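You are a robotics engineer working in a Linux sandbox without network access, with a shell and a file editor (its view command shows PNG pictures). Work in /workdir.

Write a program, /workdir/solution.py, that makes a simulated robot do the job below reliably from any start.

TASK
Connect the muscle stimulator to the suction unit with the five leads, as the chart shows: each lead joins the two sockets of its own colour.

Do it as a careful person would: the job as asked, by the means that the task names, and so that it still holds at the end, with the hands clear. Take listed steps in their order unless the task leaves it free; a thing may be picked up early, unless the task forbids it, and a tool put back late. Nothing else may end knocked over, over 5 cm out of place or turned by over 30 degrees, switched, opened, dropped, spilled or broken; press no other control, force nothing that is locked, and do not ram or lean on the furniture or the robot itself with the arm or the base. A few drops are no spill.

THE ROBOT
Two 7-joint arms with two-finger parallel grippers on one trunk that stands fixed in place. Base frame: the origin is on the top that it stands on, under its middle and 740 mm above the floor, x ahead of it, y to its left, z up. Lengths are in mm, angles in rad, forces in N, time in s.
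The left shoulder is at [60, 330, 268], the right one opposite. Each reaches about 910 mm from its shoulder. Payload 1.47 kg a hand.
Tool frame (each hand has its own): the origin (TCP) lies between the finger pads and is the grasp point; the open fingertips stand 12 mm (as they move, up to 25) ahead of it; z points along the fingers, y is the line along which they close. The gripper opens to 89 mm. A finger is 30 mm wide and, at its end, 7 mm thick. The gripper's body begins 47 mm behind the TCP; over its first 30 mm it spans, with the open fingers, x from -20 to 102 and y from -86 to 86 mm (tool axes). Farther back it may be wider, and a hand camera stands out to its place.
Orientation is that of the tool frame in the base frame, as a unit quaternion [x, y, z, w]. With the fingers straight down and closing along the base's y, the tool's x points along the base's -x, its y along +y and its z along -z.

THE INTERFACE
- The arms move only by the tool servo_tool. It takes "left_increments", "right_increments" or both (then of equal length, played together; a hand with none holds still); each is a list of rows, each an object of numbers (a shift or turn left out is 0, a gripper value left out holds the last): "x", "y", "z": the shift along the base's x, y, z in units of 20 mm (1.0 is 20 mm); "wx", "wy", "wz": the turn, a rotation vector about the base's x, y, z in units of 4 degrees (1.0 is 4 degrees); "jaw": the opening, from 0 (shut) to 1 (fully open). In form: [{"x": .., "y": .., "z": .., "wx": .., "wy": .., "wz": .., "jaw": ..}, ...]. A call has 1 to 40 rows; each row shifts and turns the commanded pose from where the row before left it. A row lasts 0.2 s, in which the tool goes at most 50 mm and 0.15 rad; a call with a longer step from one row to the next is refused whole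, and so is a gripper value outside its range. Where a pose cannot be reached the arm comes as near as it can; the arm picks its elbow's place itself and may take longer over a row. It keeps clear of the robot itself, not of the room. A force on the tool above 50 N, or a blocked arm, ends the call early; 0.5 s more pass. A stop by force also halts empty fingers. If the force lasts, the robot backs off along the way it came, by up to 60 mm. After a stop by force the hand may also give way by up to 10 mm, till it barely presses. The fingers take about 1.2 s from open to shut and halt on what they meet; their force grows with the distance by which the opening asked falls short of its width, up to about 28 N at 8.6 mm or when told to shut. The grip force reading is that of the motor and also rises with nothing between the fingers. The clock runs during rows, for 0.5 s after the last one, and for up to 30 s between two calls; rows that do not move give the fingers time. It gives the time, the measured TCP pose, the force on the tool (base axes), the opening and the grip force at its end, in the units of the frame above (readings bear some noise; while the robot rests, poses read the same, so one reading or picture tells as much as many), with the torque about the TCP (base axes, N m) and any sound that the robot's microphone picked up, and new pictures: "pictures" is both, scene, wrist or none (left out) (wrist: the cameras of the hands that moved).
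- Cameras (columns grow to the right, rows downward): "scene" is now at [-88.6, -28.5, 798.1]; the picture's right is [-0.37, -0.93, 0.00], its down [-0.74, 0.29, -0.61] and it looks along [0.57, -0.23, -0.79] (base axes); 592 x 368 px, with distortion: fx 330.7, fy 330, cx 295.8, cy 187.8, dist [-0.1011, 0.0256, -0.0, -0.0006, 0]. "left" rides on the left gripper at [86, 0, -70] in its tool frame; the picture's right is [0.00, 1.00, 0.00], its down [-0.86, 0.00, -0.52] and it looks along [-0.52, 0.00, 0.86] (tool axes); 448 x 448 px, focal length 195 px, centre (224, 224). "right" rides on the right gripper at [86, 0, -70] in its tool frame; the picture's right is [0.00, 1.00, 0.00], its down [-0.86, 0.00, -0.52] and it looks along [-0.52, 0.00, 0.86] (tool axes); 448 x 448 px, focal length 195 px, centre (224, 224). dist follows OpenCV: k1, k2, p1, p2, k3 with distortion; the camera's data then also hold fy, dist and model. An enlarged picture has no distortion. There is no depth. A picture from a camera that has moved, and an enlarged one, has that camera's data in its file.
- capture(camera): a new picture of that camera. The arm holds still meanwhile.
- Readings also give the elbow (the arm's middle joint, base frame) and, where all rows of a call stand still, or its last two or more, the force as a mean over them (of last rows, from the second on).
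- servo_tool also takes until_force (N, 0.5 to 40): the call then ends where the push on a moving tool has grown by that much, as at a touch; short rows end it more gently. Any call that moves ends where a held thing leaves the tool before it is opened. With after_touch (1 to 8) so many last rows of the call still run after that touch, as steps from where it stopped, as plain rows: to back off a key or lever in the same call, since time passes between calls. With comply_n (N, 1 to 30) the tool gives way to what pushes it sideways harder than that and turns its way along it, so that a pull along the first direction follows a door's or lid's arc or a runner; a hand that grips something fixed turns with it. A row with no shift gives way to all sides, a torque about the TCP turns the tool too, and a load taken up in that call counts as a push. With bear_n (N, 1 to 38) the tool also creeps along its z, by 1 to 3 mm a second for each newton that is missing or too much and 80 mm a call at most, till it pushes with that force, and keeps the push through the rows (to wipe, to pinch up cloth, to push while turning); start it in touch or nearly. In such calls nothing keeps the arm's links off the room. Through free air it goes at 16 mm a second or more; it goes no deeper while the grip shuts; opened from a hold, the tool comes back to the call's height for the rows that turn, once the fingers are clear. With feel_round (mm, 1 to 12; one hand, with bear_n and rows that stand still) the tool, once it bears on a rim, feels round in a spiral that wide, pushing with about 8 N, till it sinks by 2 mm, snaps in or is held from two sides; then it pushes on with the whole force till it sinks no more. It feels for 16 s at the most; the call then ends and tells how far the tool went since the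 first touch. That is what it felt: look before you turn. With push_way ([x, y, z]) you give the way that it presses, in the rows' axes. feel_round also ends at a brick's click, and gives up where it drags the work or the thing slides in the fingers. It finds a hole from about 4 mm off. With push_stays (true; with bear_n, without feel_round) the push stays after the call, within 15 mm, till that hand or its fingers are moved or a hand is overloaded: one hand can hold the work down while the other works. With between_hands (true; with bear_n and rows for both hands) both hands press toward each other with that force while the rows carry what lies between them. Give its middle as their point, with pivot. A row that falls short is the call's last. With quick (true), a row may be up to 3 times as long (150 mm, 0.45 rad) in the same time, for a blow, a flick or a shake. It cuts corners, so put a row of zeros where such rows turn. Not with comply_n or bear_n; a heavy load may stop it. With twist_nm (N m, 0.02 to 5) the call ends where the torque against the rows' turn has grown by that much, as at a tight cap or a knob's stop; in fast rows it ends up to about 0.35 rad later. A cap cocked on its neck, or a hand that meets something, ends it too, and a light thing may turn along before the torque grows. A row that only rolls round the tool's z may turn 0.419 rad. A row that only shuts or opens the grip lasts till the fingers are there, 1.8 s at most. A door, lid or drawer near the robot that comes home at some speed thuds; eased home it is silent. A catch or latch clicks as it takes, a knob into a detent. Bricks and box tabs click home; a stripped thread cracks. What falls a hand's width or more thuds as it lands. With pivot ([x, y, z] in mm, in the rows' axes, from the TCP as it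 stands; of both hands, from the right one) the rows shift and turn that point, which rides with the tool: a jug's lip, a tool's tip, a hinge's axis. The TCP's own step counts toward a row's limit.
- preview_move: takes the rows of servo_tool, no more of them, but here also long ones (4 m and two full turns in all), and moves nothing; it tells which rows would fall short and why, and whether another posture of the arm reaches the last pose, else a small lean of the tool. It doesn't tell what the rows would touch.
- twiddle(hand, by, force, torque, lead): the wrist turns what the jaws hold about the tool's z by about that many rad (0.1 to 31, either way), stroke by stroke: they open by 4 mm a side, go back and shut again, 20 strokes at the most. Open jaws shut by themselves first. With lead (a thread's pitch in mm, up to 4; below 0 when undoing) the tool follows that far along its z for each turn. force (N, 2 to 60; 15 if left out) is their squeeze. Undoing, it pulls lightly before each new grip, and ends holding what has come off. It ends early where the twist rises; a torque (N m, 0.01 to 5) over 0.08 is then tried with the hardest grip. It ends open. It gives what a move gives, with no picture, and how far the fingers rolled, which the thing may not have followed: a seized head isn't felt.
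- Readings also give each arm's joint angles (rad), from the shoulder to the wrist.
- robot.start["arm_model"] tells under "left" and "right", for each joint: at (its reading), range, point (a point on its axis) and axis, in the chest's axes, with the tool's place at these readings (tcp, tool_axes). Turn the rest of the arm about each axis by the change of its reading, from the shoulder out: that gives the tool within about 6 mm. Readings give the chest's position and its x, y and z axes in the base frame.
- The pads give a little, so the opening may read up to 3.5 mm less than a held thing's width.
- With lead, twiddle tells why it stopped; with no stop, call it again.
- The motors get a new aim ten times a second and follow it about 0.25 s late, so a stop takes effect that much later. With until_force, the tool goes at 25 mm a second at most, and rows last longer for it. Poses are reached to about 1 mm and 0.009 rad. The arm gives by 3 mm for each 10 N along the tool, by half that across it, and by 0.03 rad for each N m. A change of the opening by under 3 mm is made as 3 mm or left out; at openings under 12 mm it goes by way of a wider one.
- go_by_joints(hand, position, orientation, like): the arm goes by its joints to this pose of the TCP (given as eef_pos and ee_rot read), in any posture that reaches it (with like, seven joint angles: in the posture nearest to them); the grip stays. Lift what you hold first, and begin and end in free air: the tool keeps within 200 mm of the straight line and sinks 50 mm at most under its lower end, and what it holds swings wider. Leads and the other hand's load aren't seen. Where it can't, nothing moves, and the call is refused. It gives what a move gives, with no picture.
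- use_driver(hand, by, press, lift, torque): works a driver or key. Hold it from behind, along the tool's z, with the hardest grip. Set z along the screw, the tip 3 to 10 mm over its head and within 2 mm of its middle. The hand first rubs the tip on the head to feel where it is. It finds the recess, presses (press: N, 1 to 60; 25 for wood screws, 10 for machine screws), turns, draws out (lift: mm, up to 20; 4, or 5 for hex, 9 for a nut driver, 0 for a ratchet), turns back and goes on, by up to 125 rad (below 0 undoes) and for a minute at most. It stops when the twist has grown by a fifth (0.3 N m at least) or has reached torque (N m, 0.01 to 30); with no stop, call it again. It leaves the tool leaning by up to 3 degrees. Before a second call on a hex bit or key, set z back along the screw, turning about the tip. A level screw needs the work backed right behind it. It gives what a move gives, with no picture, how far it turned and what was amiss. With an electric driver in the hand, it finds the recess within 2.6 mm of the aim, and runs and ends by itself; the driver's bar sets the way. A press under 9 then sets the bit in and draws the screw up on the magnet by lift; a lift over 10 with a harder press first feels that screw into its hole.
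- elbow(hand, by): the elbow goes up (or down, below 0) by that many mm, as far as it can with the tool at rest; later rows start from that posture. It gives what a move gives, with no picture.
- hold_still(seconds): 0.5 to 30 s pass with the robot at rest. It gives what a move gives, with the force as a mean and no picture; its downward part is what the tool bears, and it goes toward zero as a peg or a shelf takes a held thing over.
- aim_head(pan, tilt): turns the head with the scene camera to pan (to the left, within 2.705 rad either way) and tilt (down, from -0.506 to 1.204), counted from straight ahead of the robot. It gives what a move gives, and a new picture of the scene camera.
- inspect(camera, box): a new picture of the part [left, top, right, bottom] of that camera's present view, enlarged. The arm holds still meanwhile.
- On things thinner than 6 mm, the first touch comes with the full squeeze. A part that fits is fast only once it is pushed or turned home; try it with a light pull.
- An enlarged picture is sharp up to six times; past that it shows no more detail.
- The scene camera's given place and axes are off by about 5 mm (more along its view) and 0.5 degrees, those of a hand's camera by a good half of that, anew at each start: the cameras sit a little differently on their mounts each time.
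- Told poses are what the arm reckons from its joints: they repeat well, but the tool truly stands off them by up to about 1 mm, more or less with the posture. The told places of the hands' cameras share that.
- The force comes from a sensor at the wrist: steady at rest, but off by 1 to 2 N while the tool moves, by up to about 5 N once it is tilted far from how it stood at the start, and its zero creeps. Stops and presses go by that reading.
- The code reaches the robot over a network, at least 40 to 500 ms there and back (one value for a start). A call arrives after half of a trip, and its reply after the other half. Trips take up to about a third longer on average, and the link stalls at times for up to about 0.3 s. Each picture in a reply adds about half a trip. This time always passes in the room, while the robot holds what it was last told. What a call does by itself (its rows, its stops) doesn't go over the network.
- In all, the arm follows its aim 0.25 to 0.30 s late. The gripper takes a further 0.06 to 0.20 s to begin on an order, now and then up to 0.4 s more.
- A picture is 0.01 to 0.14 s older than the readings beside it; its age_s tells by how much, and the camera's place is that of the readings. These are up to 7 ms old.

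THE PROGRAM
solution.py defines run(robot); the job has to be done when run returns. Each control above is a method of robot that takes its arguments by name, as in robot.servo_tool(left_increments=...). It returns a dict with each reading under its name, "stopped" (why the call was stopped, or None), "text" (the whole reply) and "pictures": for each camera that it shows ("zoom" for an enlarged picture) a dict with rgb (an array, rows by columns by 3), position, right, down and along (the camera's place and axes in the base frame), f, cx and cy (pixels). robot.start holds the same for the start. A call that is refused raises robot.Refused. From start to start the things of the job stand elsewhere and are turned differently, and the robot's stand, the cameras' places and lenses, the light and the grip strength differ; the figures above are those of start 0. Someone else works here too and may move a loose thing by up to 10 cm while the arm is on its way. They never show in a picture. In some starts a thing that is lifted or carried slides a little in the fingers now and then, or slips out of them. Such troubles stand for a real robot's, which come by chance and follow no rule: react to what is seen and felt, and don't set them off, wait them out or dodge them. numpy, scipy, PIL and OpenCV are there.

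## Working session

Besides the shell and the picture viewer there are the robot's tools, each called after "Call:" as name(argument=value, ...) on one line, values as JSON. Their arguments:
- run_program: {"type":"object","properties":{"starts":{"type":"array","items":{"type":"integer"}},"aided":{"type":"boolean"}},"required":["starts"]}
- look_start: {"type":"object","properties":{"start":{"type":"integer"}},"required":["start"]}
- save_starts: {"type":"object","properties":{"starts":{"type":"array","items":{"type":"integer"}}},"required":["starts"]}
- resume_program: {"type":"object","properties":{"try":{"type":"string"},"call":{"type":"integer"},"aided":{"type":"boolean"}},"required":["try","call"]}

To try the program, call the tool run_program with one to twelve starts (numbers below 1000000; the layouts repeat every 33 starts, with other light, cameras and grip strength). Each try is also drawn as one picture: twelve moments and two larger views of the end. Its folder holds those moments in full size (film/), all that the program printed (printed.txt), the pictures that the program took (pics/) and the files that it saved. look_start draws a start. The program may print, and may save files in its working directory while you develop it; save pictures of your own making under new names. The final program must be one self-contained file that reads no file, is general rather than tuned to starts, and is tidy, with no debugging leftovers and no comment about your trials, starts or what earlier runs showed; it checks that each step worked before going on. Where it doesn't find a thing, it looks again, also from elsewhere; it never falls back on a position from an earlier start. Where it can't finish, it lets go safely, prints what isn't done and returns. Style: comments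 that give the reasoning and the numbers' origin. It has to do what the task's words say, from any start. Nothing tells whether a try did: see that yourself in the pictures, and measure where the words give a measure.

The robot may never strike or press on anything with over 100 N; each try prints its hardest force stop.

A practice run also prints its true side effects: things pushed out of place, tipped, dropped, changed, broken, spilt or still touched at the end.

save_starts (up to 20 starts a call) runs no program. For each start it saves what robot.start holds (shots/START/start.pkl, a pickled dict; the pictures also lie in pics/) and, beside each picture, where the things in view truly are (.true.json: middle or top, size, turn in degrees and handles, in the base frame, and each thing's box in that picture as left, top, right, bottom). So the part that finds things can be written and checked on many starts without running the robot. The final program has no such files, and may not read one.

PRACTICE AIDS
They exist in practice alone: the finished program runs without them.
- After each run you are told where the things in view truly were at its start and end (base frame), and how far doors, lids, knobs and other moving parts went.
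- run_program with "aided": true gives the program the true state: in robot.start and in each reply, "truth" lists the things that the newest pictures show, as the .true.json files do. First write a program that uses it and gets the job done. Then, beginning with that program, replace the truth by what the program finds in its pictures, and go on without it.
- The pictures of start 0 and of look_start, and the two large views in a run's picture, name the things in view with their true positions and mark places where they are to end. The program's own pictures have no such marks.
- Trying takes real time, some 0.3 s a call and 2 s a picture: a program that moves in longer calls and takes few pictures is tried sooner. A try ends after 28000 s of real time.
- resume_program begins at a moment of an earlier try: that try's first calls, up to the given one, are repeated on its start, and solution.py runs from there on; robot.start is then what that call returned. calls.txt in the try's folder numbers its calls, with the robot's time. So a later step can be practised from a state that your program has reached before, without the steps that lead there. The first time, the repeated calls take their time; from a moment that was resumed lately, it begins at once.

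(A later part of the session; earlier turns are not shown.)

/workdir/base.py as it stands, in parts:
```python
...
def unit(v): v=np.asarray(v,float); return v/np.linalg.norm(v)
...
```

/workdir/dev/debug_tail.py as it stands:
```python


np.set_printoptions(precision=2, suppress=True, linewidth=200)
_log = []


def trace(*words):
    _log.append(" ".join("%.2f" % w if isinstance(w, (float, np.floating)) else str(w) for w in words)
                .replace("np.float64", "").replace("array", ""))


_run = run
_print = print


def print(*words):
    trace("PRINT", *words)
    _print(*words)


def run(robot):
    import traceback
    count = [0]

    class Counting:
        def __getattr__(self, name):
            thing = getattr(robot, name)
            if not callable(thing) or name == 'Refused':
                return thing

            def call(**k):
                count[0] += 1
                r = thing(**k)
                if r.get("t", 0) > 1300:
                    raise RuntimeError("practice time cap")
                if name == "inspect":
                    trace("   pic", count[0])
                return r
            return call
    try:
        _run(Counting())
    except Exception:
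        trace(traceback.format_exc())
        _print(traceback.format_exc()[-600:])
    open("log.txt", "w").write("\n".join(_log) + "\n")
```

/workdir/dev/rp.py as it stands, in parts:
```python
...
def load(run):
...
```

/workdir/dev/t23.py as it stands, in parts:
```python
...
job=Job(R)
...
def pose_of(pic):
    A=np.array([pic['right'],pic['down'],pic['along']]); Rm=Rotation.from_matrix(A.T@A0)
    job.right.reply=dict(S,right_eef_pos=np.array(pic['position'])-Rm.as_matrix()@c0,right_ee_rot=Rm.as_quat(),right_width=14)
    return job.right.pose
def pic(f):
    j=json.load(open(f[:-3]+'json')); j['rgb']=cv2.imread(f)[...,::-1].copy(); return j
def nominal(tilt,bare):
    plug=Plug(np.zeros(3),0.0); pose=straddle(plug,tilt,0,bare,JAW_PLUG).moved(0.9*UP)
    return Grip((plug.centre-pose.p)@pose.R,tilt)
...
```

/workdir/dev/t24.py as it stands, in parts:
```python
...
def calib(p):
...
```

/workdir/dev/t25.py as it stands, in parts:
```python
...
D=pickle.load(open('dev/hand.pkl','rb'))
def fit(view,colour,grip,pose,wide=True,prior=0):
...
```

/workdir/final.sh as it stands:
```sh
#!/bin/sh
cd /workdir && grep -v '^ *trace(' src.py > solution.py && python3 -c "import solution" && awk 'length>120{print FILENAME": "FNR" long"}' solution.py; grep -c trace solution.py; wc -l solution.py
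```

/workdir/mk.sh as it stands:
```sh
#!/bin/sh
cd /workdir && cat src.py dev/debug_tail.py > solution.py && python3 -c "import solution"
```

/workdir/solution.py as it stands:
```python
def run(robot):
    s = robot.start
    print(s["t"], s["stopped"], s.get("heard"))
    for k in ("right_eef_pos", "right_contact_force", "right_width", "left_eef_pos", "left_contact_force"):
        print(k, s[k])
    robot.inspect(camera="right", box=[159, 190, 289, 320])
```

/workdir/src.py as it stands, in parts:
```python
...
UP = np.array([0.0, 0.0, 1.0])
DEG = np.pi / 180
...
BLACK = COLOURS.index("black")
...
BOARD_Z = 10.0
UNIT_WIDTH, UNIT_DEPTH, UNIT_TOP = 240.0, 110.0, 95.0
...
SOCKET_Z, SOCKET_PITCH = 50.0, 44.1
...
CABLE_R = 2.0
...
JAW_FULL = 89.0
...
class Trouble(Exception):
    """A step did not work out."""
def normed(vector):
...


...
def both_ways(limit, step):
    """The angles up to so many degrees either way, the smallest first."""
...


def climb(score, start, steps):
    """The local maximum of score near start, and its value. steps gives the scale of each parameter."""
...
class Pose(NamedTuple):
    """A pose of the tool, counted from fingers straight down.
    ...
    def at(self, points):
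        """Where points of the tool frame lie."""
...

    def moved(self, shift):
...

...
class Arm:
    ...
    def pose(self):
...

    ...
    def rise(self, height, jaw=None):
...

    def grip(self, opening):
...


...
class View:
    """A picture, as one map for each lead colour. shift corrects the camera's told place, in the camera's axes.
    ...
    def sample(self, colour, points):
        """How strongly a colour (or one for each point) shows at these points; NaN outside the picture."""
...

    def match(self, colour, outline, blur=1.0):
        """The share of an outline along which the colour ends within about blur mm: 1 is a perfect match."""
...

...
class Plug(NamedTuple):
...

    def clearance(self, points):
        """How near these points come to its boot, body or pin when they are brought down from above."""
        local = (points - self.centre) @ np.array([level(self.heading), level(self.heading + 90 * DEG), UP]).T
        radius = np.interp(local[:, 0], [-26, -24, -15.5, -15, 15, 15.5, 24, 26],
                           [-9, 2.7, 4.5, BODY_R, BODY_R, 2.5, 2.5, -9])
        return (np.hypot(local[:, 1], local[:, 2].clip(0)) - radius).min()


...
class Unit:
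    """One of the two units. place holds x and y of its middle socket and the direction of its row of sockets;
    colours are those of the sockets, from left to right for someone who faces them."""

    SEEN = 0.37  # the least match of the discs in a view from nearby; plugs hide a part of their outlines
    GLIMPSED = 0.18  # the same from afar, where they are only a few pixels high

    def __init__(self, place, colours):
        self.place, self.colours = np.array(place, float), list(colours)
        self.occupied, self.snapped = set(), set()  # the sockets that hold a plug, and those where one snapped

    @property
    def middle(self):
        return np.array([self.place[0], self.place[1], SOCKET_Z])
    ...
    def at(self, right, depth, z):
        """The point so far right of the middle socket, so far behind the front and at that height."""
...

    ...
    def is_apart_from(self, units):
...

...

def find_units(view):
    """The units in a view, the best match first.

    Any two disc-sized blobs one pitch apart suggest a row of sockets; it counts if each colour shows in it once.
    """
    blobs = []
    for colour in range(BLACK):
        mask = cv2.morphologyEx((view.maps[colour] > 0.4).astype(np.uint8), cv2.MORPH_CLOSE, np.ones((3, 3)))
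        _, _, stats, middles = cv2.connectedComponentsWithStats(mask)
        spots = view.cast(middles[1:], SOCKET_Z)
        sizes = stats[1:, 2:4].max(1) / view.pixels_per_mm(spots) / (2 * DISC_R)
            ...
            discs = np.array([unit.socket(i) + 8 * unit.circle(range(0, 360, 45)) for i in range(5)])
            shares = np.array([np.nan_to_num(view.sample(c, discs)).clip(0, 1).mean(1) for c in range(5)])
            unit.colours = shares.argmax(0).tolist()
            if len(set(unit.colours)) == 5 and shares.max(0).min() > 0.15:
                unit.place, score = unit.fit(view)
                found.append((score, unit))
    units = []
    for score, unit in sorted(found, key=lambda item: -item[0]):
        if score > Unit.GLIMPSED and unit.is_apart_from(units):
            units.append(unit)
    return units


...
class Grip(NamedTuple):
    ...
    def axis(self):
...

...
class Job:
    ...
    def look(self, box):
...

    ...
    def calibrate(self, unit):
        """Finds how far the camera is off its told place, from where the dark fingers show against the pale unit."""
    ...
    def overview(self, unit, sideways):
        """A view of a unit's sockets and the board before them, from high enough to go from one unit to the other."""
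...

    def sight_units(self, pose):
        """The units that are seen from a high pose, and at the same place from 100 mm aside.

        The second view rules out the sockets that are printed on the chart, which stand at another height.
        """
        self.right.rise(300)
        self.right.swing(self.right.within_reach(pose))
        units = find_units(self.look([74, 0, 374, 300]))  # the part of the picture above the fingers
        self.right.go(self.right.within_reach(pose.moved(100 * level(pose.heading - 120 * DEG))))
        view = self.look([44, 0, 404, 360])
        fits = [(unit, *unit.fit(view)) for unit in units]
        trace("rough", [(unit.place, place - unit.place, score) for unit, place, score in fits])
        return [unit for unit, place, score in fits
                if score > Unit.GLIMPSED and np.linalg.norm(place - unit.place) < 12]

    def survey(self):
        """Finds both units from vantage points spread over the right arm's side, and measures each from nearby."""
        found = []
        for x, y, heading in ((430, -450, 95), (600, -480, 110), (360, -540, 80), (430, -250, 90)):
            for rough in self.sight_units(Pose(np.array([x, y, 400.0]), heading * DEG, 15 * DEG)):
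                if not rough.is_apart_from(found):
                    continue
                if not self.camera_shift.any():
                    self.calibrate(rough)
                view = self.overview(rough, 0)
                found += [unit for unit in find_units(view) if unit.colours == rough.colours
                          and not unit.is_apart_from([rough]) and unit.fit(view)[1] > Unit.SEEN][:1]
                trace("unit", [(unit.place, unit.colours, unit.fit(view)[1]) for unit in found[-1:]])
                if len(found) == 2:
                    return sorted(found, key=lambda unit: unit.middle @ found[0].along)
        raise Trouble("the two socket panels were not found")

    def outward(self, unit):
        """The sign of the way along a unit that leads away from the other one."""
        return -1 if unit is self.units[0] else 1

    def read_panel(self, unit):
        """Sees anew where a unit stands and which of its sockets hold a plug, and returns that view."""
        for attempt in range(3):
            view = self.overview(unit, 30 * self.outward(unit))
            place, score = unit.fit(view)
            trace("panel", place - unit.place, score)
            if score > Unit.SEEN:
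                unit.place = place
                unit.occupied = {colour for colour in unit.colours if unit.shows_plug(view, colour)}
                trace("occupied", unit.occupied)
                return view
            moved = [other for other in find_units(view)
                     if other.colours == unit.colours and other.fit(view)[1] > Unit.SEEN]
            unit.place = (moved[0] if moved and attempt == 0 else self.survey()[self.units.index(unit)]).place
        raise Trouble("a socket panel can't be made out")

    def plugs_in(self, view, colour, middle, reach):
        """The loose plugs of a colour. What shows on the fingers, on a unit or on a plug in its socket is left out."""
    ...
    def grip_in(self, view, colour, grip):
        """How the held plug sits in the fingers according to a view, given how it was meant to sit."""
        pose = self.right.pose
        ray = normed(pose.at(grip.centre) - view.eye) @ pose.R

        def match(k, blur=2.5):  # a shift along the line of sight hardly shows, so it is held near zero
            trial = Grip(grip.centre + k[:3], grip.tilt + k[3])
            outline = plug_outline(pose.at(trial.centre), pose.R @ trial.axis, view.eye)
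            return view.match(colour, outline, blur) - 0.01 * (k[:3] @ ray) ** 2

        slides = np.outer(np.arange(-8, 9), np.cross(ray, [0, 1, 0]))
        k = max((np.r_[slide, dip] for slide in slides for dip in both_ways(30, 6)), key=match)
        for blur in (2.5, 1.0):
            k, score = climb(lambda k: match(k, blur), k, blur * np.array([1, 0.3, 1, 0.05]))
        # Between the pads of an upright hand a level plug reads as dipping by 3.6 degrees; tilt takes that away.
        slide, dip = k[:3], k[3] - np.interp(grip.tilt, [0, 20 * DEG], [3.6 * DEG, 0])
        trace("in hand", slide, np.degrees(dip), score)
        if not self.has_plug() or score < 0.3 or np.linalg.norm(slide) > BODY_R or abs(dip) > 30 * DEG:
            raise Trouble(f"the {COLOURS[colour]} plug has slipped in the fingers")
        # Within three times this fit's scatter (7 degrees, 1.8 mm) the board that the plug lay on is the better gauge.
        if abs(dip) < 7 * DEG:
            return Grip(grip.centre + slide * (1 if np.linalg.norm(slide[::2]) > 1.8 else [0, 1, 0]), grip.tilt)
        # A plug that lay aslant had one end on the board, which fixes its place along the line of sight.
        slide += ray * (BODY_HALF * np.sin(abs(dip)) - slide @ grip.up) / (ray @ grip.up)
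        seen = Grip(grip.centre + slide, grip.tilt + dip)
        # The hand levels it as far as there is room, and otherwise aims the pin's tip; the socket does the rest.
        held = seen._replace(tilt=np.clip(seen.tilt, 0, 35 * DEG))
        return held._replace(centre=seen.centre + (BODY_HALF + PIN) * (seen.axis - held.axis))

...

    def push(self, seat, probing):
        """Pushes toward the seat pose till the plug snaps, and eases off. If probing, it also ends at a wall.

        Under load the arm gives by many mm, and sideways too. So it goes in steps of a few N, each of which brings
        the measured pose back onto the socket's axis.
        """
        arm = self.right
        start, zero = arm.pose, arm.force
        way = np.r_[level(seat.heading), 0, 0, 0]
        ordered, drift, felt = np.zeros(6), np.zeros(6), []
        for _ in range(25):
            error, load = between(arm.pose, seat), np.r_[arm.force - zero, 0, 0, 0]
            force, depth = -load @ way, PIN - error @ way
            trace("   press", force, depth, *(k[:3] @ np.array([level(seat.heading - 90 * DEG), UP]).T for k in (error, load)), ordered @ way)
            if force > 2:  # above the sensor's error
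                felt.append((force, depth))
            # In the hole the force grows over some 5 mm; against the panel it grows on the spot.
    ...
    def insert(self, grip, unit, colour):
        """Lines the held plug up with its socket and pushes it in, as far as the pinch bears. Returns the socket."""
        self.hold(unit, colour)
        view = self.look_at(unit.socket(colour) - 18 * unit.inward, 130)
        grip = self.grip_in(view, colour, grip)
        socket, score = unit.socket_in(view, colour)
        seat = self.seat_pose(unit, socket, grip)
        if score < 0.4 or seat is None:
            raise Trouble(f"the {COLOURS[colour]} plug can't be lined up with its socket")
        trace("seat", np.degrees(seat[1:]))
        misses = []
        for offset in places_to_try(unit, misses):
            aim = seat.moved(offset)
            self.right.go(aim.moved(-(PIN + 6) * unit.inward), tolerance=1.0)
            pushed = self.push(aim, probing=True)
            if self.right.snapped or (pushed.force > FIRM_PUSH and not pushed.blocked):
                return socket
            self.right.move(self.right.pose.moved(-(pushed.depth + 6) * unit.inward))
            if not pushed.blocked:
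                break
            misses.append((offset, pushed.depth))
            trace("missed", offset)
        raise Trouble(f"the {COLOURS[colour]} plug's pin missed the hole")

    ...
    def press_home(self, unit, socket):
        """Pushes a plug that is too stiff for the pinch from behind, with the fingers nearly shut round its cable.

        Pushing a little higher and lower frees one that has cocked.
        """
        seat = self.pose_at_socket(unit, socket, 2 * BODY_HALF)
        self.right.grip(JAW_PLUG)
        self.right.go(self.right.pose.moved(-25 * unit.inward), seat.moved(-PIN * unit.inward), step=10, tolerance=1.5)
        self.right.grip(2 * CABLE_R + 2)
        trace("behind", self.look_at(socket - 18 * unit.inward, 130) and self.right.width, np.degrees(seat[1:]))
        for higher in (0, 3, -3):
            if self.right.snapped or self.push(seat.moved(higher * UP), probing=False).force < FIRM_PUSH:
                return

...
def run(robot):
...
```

```bash
cd /workdir && cat > dev/t26.py <<'E'
import sys; sys.path.insert(0,'/workdir/dev')
from t25 import *
Rr=pickle.load(open('dev/hand_res.pkl','rb'))
OFF=[-7,-5,-3,3,5,7]
def two(i):
    f,shift,tilt,bare,colour,s=D[i]; p=pic(f); pose=pose_of(p); v=View(p,shift); g=nominal(tilt,bare)
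    ray = normed(pose.at(g.centre) - v.eye) @ pose.R; out=[]
    for o in OFF:
        h=g._replace(centre=g.centre-o*np.cross(ray,[0,1,0]))
        out.append([np.array(fit(v,colour,h,pose,wide=w))-[o+Rr[i,1,0],0,Rr[i,1,2],0] for w in (True,False)])
    return out
good=[i for i,d in enumerate(D) if d[5]>0.4]
for name,idx in (('black',[i for i in good if D[i][4]==4]),('colour',[i for i in good if D[i][4]<4][::5])):
    with Pool(2) as p: A=np.array(p.map(two,idx))
    W,L=A[:,:,0],A[:,:,1]
    for lab,X in (('wide',W),('local',L),('both',np.where((W[...,3]>L[...,3]+0.05)[...,None],W,L))):
        ok=(abs(X[...,0])<1)&(abs(X[...,2])<5)
        print(name,lab,ok.mean(0),'wrong but accepted',(~ok&(X[...,3]>0.3)&(abs(X[...,2])<30)).mean(0), '0.4:',(~ok&(X[...,3]>0.4)&(abs(X[...,2])<30)).mean(0))
E
time python3 dev/t26.py
```

```text
black wide [0.99 0.97 0.97 0.96 0.96 0.96] wrong but accepted [0.01 0.03 0.03 0.04 0.04 0.04] 0.4: [0.01 0.03 0.02 0.02 0.02 0.02]
black local [0.69 0.92 0.99 0.94 0.78 0.65] wrong but accepted [0.19 0.06 0.01 0.06 0.19 0.3 ] 0.4: [0.09 0.02 0.01 0.05 0.19 0.26]
black both [0.99 0.99 0.99 0.99 0.91 0.9 ] wrong but accepted [0.01 0.01 0.01 0.01 0.09 0.1 ] 0.4: [0.01 0.01 0.01 0.01 0.08 0.08]
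colour wide [1. 1. 1. 1. 1. 1.] wrong but accepted [0. 0. 0. 0. 0. 0.] 0.4: [0. 0. 0. 0. 0. 0.]
colour local [0.34 0.9  1.   0.99 0.96 0.64] wrong but accepted [0.17 0.08 0.   0.01 0.04 0.36] 0.4: [0.1  0.05 0.   0.01 0.04 0.35]
colour both [1. 1. 1. 1. 1. 1.] wrong but accepted [0. 0. 0. 0. 0. 0.] 0.4: [0. 0. 0. 0. 0. 0.]
real	0m58.434s
user	1m51.657s
sys	0m0.881s
```

```bash
cd /workdir && python3 - <<'E'
s=open('src.py').read()
def rep(a,b):
    global s
    assert s.count(a)==1,(s.count(a),a)
    s=s.replace(a,b)
rep('''        slides = np.outer(np.arange(-8, 9), np.cross(ray, [0, 1, 0]))
        k = max((np.r_[slide, dip] for slide in slides for dip in both_ways(30, 6)), key=match)
        for blur in (2.5, 1.0):
            k, score = climb(lambda k: match(k, blur), k, blur * np.array([1, 0.3, 1, 0.05]))
''','''        def refined(k):
            for blur in (2.5, 1.0):
                k, score = climb(lambda k: match(k, blur), k, blur * np.array([1, 0.3, 1, 0.05]))
            return k, score

        slides = np.outer(np.arange(-8, 9), np.cross(ray, [0, 1, 0]))
        stayed = refined(np.zeros(4))
        slipped = refined(max((np.r_[slide, dip] for slide in slides for dip in both_ways(30, 6)), key=match))
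        k, score = slipped if slipped[1] > stayed[1] + 0.05 else stayed  # gloss has edges too, which can match as well
''')
# force zero in free air
rep('''    def push(self, seat, probing):
        """Pushes toward the seat pose till the plug snaps, and eases off. If probing, it also ends at a wall.

        Under load the arm gives by many mm, and sideways too. So it goes in steps of a few N, each of which brings
        the measured pose back onto the socket's axis.
        """
        arm = self.right
        start, zero = arm.pose, arm.force
''','''    def push(self, seat, zero, probing):
        """Pushes toward the seat pose till the plug snaps, and eases off. If probing, it also ends at a wall.

        Under load the arm gives by many mm, and sideways too. So it goes in steps of a few N, each of which brings
        the measured pose back onto the socket's axis. zero is the force as it read in free air.
        """
        arm, start = self.right, self.right.pose
''')
rep('''        misses = []
        for offset in places_to_try''','''        misses, zero = [], self.right.force
        for offset in places_to_try''')
rep("self.push(aim, probing=True)","self.push(aim, zero, probing=True)")
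rep('''        self.right.grip(2 * CABLE_R + 2)
''','''        zero = self.right.force
        self.right.grip(2 * CABLE_R + 2)
''')
rep("self.push(seat.moved(higher * UP), probing=False)","self.push(seat.moved(higher * UP), zero, probing=False)")
# survey
rep("GLIMPSED = 0.18  # the same from afar, where they are only a few pixels high","GLIMPSED = 0.12  # the same from afar, where they are only a few pixels high")
rep('''def find_units(view):
    """The units in a view, the best match first.
''','''def find_units(view, least):
    """The units in a view that match better than least, the best first.
''')
rep("if score > Unit.GLIMPSED and unit.is_apart_from(units):","if score > least and unit.is_apart_from(units):")
rep('''    def clearance(self, points):
        """How near these points come to the case''','''    def neighbour(self, view):
        """A guess at the other unit's place: next to this one, on the side to which the leads run on in a view."""
        def leads(side):
            beyond = side * (UNIT_WIDTH / 2 + 25)
            strip = np.array([self.at(beyond, -out, BOARD_Z) for out in range(200)])
            return np.nansum([view.sample(colour, strip) for colour in range(BLACK)])

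        middle = self.at(max((-1, 1), key=leads) * UNIT_WIDTH, 0, SOCKET_Z)
        return Unit([middle[0], middle[1], self.place[2]], self.colours)

    def clearance(self, points):
        """How near these points come to the case''')
rep('''        self.right.rise(300)
''','''        self.right.rise(300, jaw=JAW_FULL)
''')
rep("units = find_units(self.look([74, 0, 374, 300]))  # the part","units = find_units(self.look([74, 0, 374, 300]), Unit.GLIMPSED)  # the part")
i=s.index('    def survey(self):'); j=s.index('    def outward(self, unit):')
print(s[i:j])
s=s[:i]+'''    def survey(self):
        """Finds both units, from vantage points spread over the right arm's side or from one another.

        Each is then measured from nearby.
        """
        found = []
        for x, y, heading in ((430, -450, 95), (600, -480, 110), (360, -540, 80), (430, -250, 90)):
            guesses = self.sight_units(Pose(np.array([x, y, 400.0]), heading * DEG, 15 * DEG))
            while guesses:
                guess = guesses.pop(0)
                if not guess.is_apart_from(found):
                    continue
                if not self.camera_shift.any():
                    self.calibrate(guess)
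                view = self.overview(guess, 0)
                new = [unit for unit in find_units(view, Unit.SEEN) if unit.is_apart_from(found)][:1]
                trace("unit", [(unit.place, unit.colours, unit.fit(view)[1]) for unit in new])
                found += new
                guesses += [unit.neighbour(view) for unit in new]
                if len(found) == 2:
                    return sorted(found, key=lambda unit: unit.middle @ found[0].along)
        raise Trouble("the two socket panels were not found")

'''+s[j:]
rep('''            moved = [other for other in find_units(view)
                     if other.colours == unit.colours and other.fit(view)[1] > Unit.SEEN]
''','''            moved = [other for other in find_units(view, Unit.SEEN) if other.colours == unit.colours]
''')
open('src.py','w').write(s)
E
./final.sh; cat > dev/t27.py <<'E'
import sys; sys.path.insert(0,'/workdir/dev')
from t24 import *
def one(run):
    fs=sorted(glob.glob(run+'/pics/*_zoom.png'),key=lambda f:int(f.split('/')[-1].split('_')[0]))
    P=[pic(f) for f in fs]; f0=json.load(open(run+'/pics/000_right.json'))['f']
    size=lambda p:round(448*f0/p['f'])
    shift,cs=calib([p for p in P if size(p)==250][0])
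    O=[View(p,shift) for p in P[2:] if size(p)==300 and p['position'][2]<330]
    us=[find_units(v,0.2)[0] for v in O[:2]]; s=run[5:]
    for u,v in zip(us,O):
        L=[np.nansum([v.sample(c,np.array([u.at(k*145,-o,BOARD_Z) for o in range(200)])) for c in range(4)]) for k in (-1,1)]
        s+=' | %.2f leads %.0f %.0f off %.0f'%(u.fit(v)[1],*L,min([np.linalg.norm(u.neighbour(v).middle-w.middle) for w in us]))
    sc=[]
    for v in O[2:]:
        u=min(us,key=lambda u:np.linalg.norm(u.middle-v.eye)); u.place,k=u.fit(v); sc.append(k)
    if len(us)==2:
        job.units=sorted(us,key=lambda u:u.middle@us[0].along); v=O[2]
        s+=' panel min %.2f plugs '%min(sc)+' '.join('%.2f'%max([p.score for p in job.plugs_in(v,c,v.eye,300)],default=0) for c in range(5))
    return s
with Pool(2) as p:
    for s in p.map(one,sorted(glob.glob('runs/03[02]_*'))): print(s)
E
python3 dev/t27.py
```

```text
    def survey(self):
        """Finds both units from vantage points spread over the right arm's side, and measures each from nearby."""
        found = []
        for x, y, heading in ((430, -450, 95), (600, -480, 110), (360, -540, 80), (430, -250, 90)):
            for rough in self.sight_units(Pose(np.array([x, y, 400.0]), heading * DEG, 15 * DEG)):
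                if not rough.is_apart_from(found):
                    continue
                if not self.camera_shift.any():
                    self.calibrate(rough)
                view = self.overview(rough, 0)
                found += [unit for unit in find_units(view) if unit.colours == rough.colours
                          and not unit.is_apart_from([rough]) and unit.fit(view)[1] > Unit.SEEN][:1]
                trace("unit", [(unit.place, unit.colours, unit.fit(view)[1]) for unit in found[-1:]])
                if len(found) == 2:
                    return sorted(found, key=lambda unit: unit.middle @ found[0].along)
        raise Trouble("the two socket panels were not found")


0
1148 solution.py
030_start396 | 0.78 leads 0 19 off 21 | 0.77 leads 19 0 off 21 panel min 0.66 plugs 0.93 0.82 0.85 0.95 0.99
030_start397 | 0.68 leads 18 0 off 20 | 0.68 leads 0 18 off 20 panel min 0.58 plugs 0.92 0.85 0.82 0.96 0.92
030_start400 | 0.77 leads 0 19 off 20 | 0.77 leads 19 0 off 20 panel min 0.65 plugs 0.94 0.79 0.86 0.95 0.98
030_start402 | 0.76 leads 0 20 off 20 | 0.76 leads 19 0 off 20 panel min 0.64 plugs 0.92 0.76 0.85 0.92 0.90
030_start404 | 0.76 leads 0 18 off 20 | 0.75 leads 19 0 off 20 panel min 0.65 plugs 0.93 0.81 0.84 0.95 0.99
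030_start407 | 0.77 leads 0 19 off 20 | 0.78 leads 19 0 off 20 panel min 0.64 plugs 0.93 0.81 0.85 0.95 1.01
030_start411 | 0.72 leads 0 17 off 22 | 0.72 leads 18 0 off 21 panel min 0.62 plugs 0.92 0.83 0.85 0.95 0.98
030_start415 | 0.80 leads 19 0 off 20 | 0.80 leads 0 20 off 20 panel min 0.68 plugs 0.93 0.79 0.83 0.95 0.98
030_start419 | 0.70 leads 18 0 off 20 | 0.70 leads 0 18 off 20 panel min 0.61 plugs 0.89 0.83 0.84 0.94 0.97
030_start423 | 0.74 leads 19 0 off 20 | 0.74 leads 0 19 off 20 panel min 0.62 plugs 0.93 0.82 0.84 0.95 0.95
030_start425 | 0.71 leads 0 18 off 20 | 0.72 leads 18 0 off 20 panel min 0.60 plugs 0.91 0.83 0.84 0.93 0.95
030_start426 | 0.73 leads 0 19 off 20 | 0.75 leads 19 0 off 20 panel min 0.63 plugs 0.92 0.79 0.85 0.94 0.94
032_start1002 | 0.74 leads 0 17 off 20 | 0.74 leads 18 0 off 20 panel min 0.62 plugs 0.92 0.84 0.84 0.95 0.99
032_start1004 | 0.73 leads 18 0 off 20 | 0.74 leads 0 18 off 20 panel min 0.63 plugs 0.92 0.83 0.84 0.95 0.98
032_start1006 | 0.74 leads 0 18 off 20 | 0.73 leads 18 0 off 20 panel min 0.62 plugs 0.92 0.83 0.84 0.93 0.99
032_start1007 | 0.76 leads 0 16 off 20 | 0.75 leads 17 0 off 20 panel min 0.63 plugs 0.90 0.88 0.82 0.94 1.00
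032_start1008 | 0.76 leads 18 0 off 20 | 0.76 leads 0 18 off 20 panel min 0.64 plugs 0.93 0.83 0.85 0.95 0.99
032_start1010 | 0.60 leads 0 18 off 20 | 0.60 leads 18 0 off 20 panel min 0.51 plugs 0.89 0.78 0.80 0.92 0.88
032_start1012 | 0.74 leads 0 19 off 20 | 0.74 leads 19 0 off 20 panel min 0.63 plugs 0.92 0.78 0.83 0.94 0.96
032_start1014 | 0.59 leads 0 17 off 20 | 0.59 leads 16 0 off 20 panel min 0.52 plugs 0.90 0.81 0.78 0.91 0.89
032_start1016 | 0.77 leads 0 17 off 20 | 0.76 leads 18 0 off 20 panel min 0.65 plugs 0.92 0.87 0.83 0.96 1.01
032_start1019 | 0.59 leads 0 17 off 240
032_start1021 | 0.67 leads 0 20 off 20 | 0.68 leads 20 0 off 20 panel min 0.58 plugs 0.91 0.74 0.84 0.89 0.90
032_start999 | 0.71 leads 0 19 off 20 | 0.72 leads 19 0 off 20 panel min 0.61 plugs 0.91 0.79 0.82 0.94 0.92
```

```bash
cd /workdir && cp src.py dev/src_v8.py && cp solution.py dev/final_v8.py && ./mk.sh
```

```text
(no output)
```

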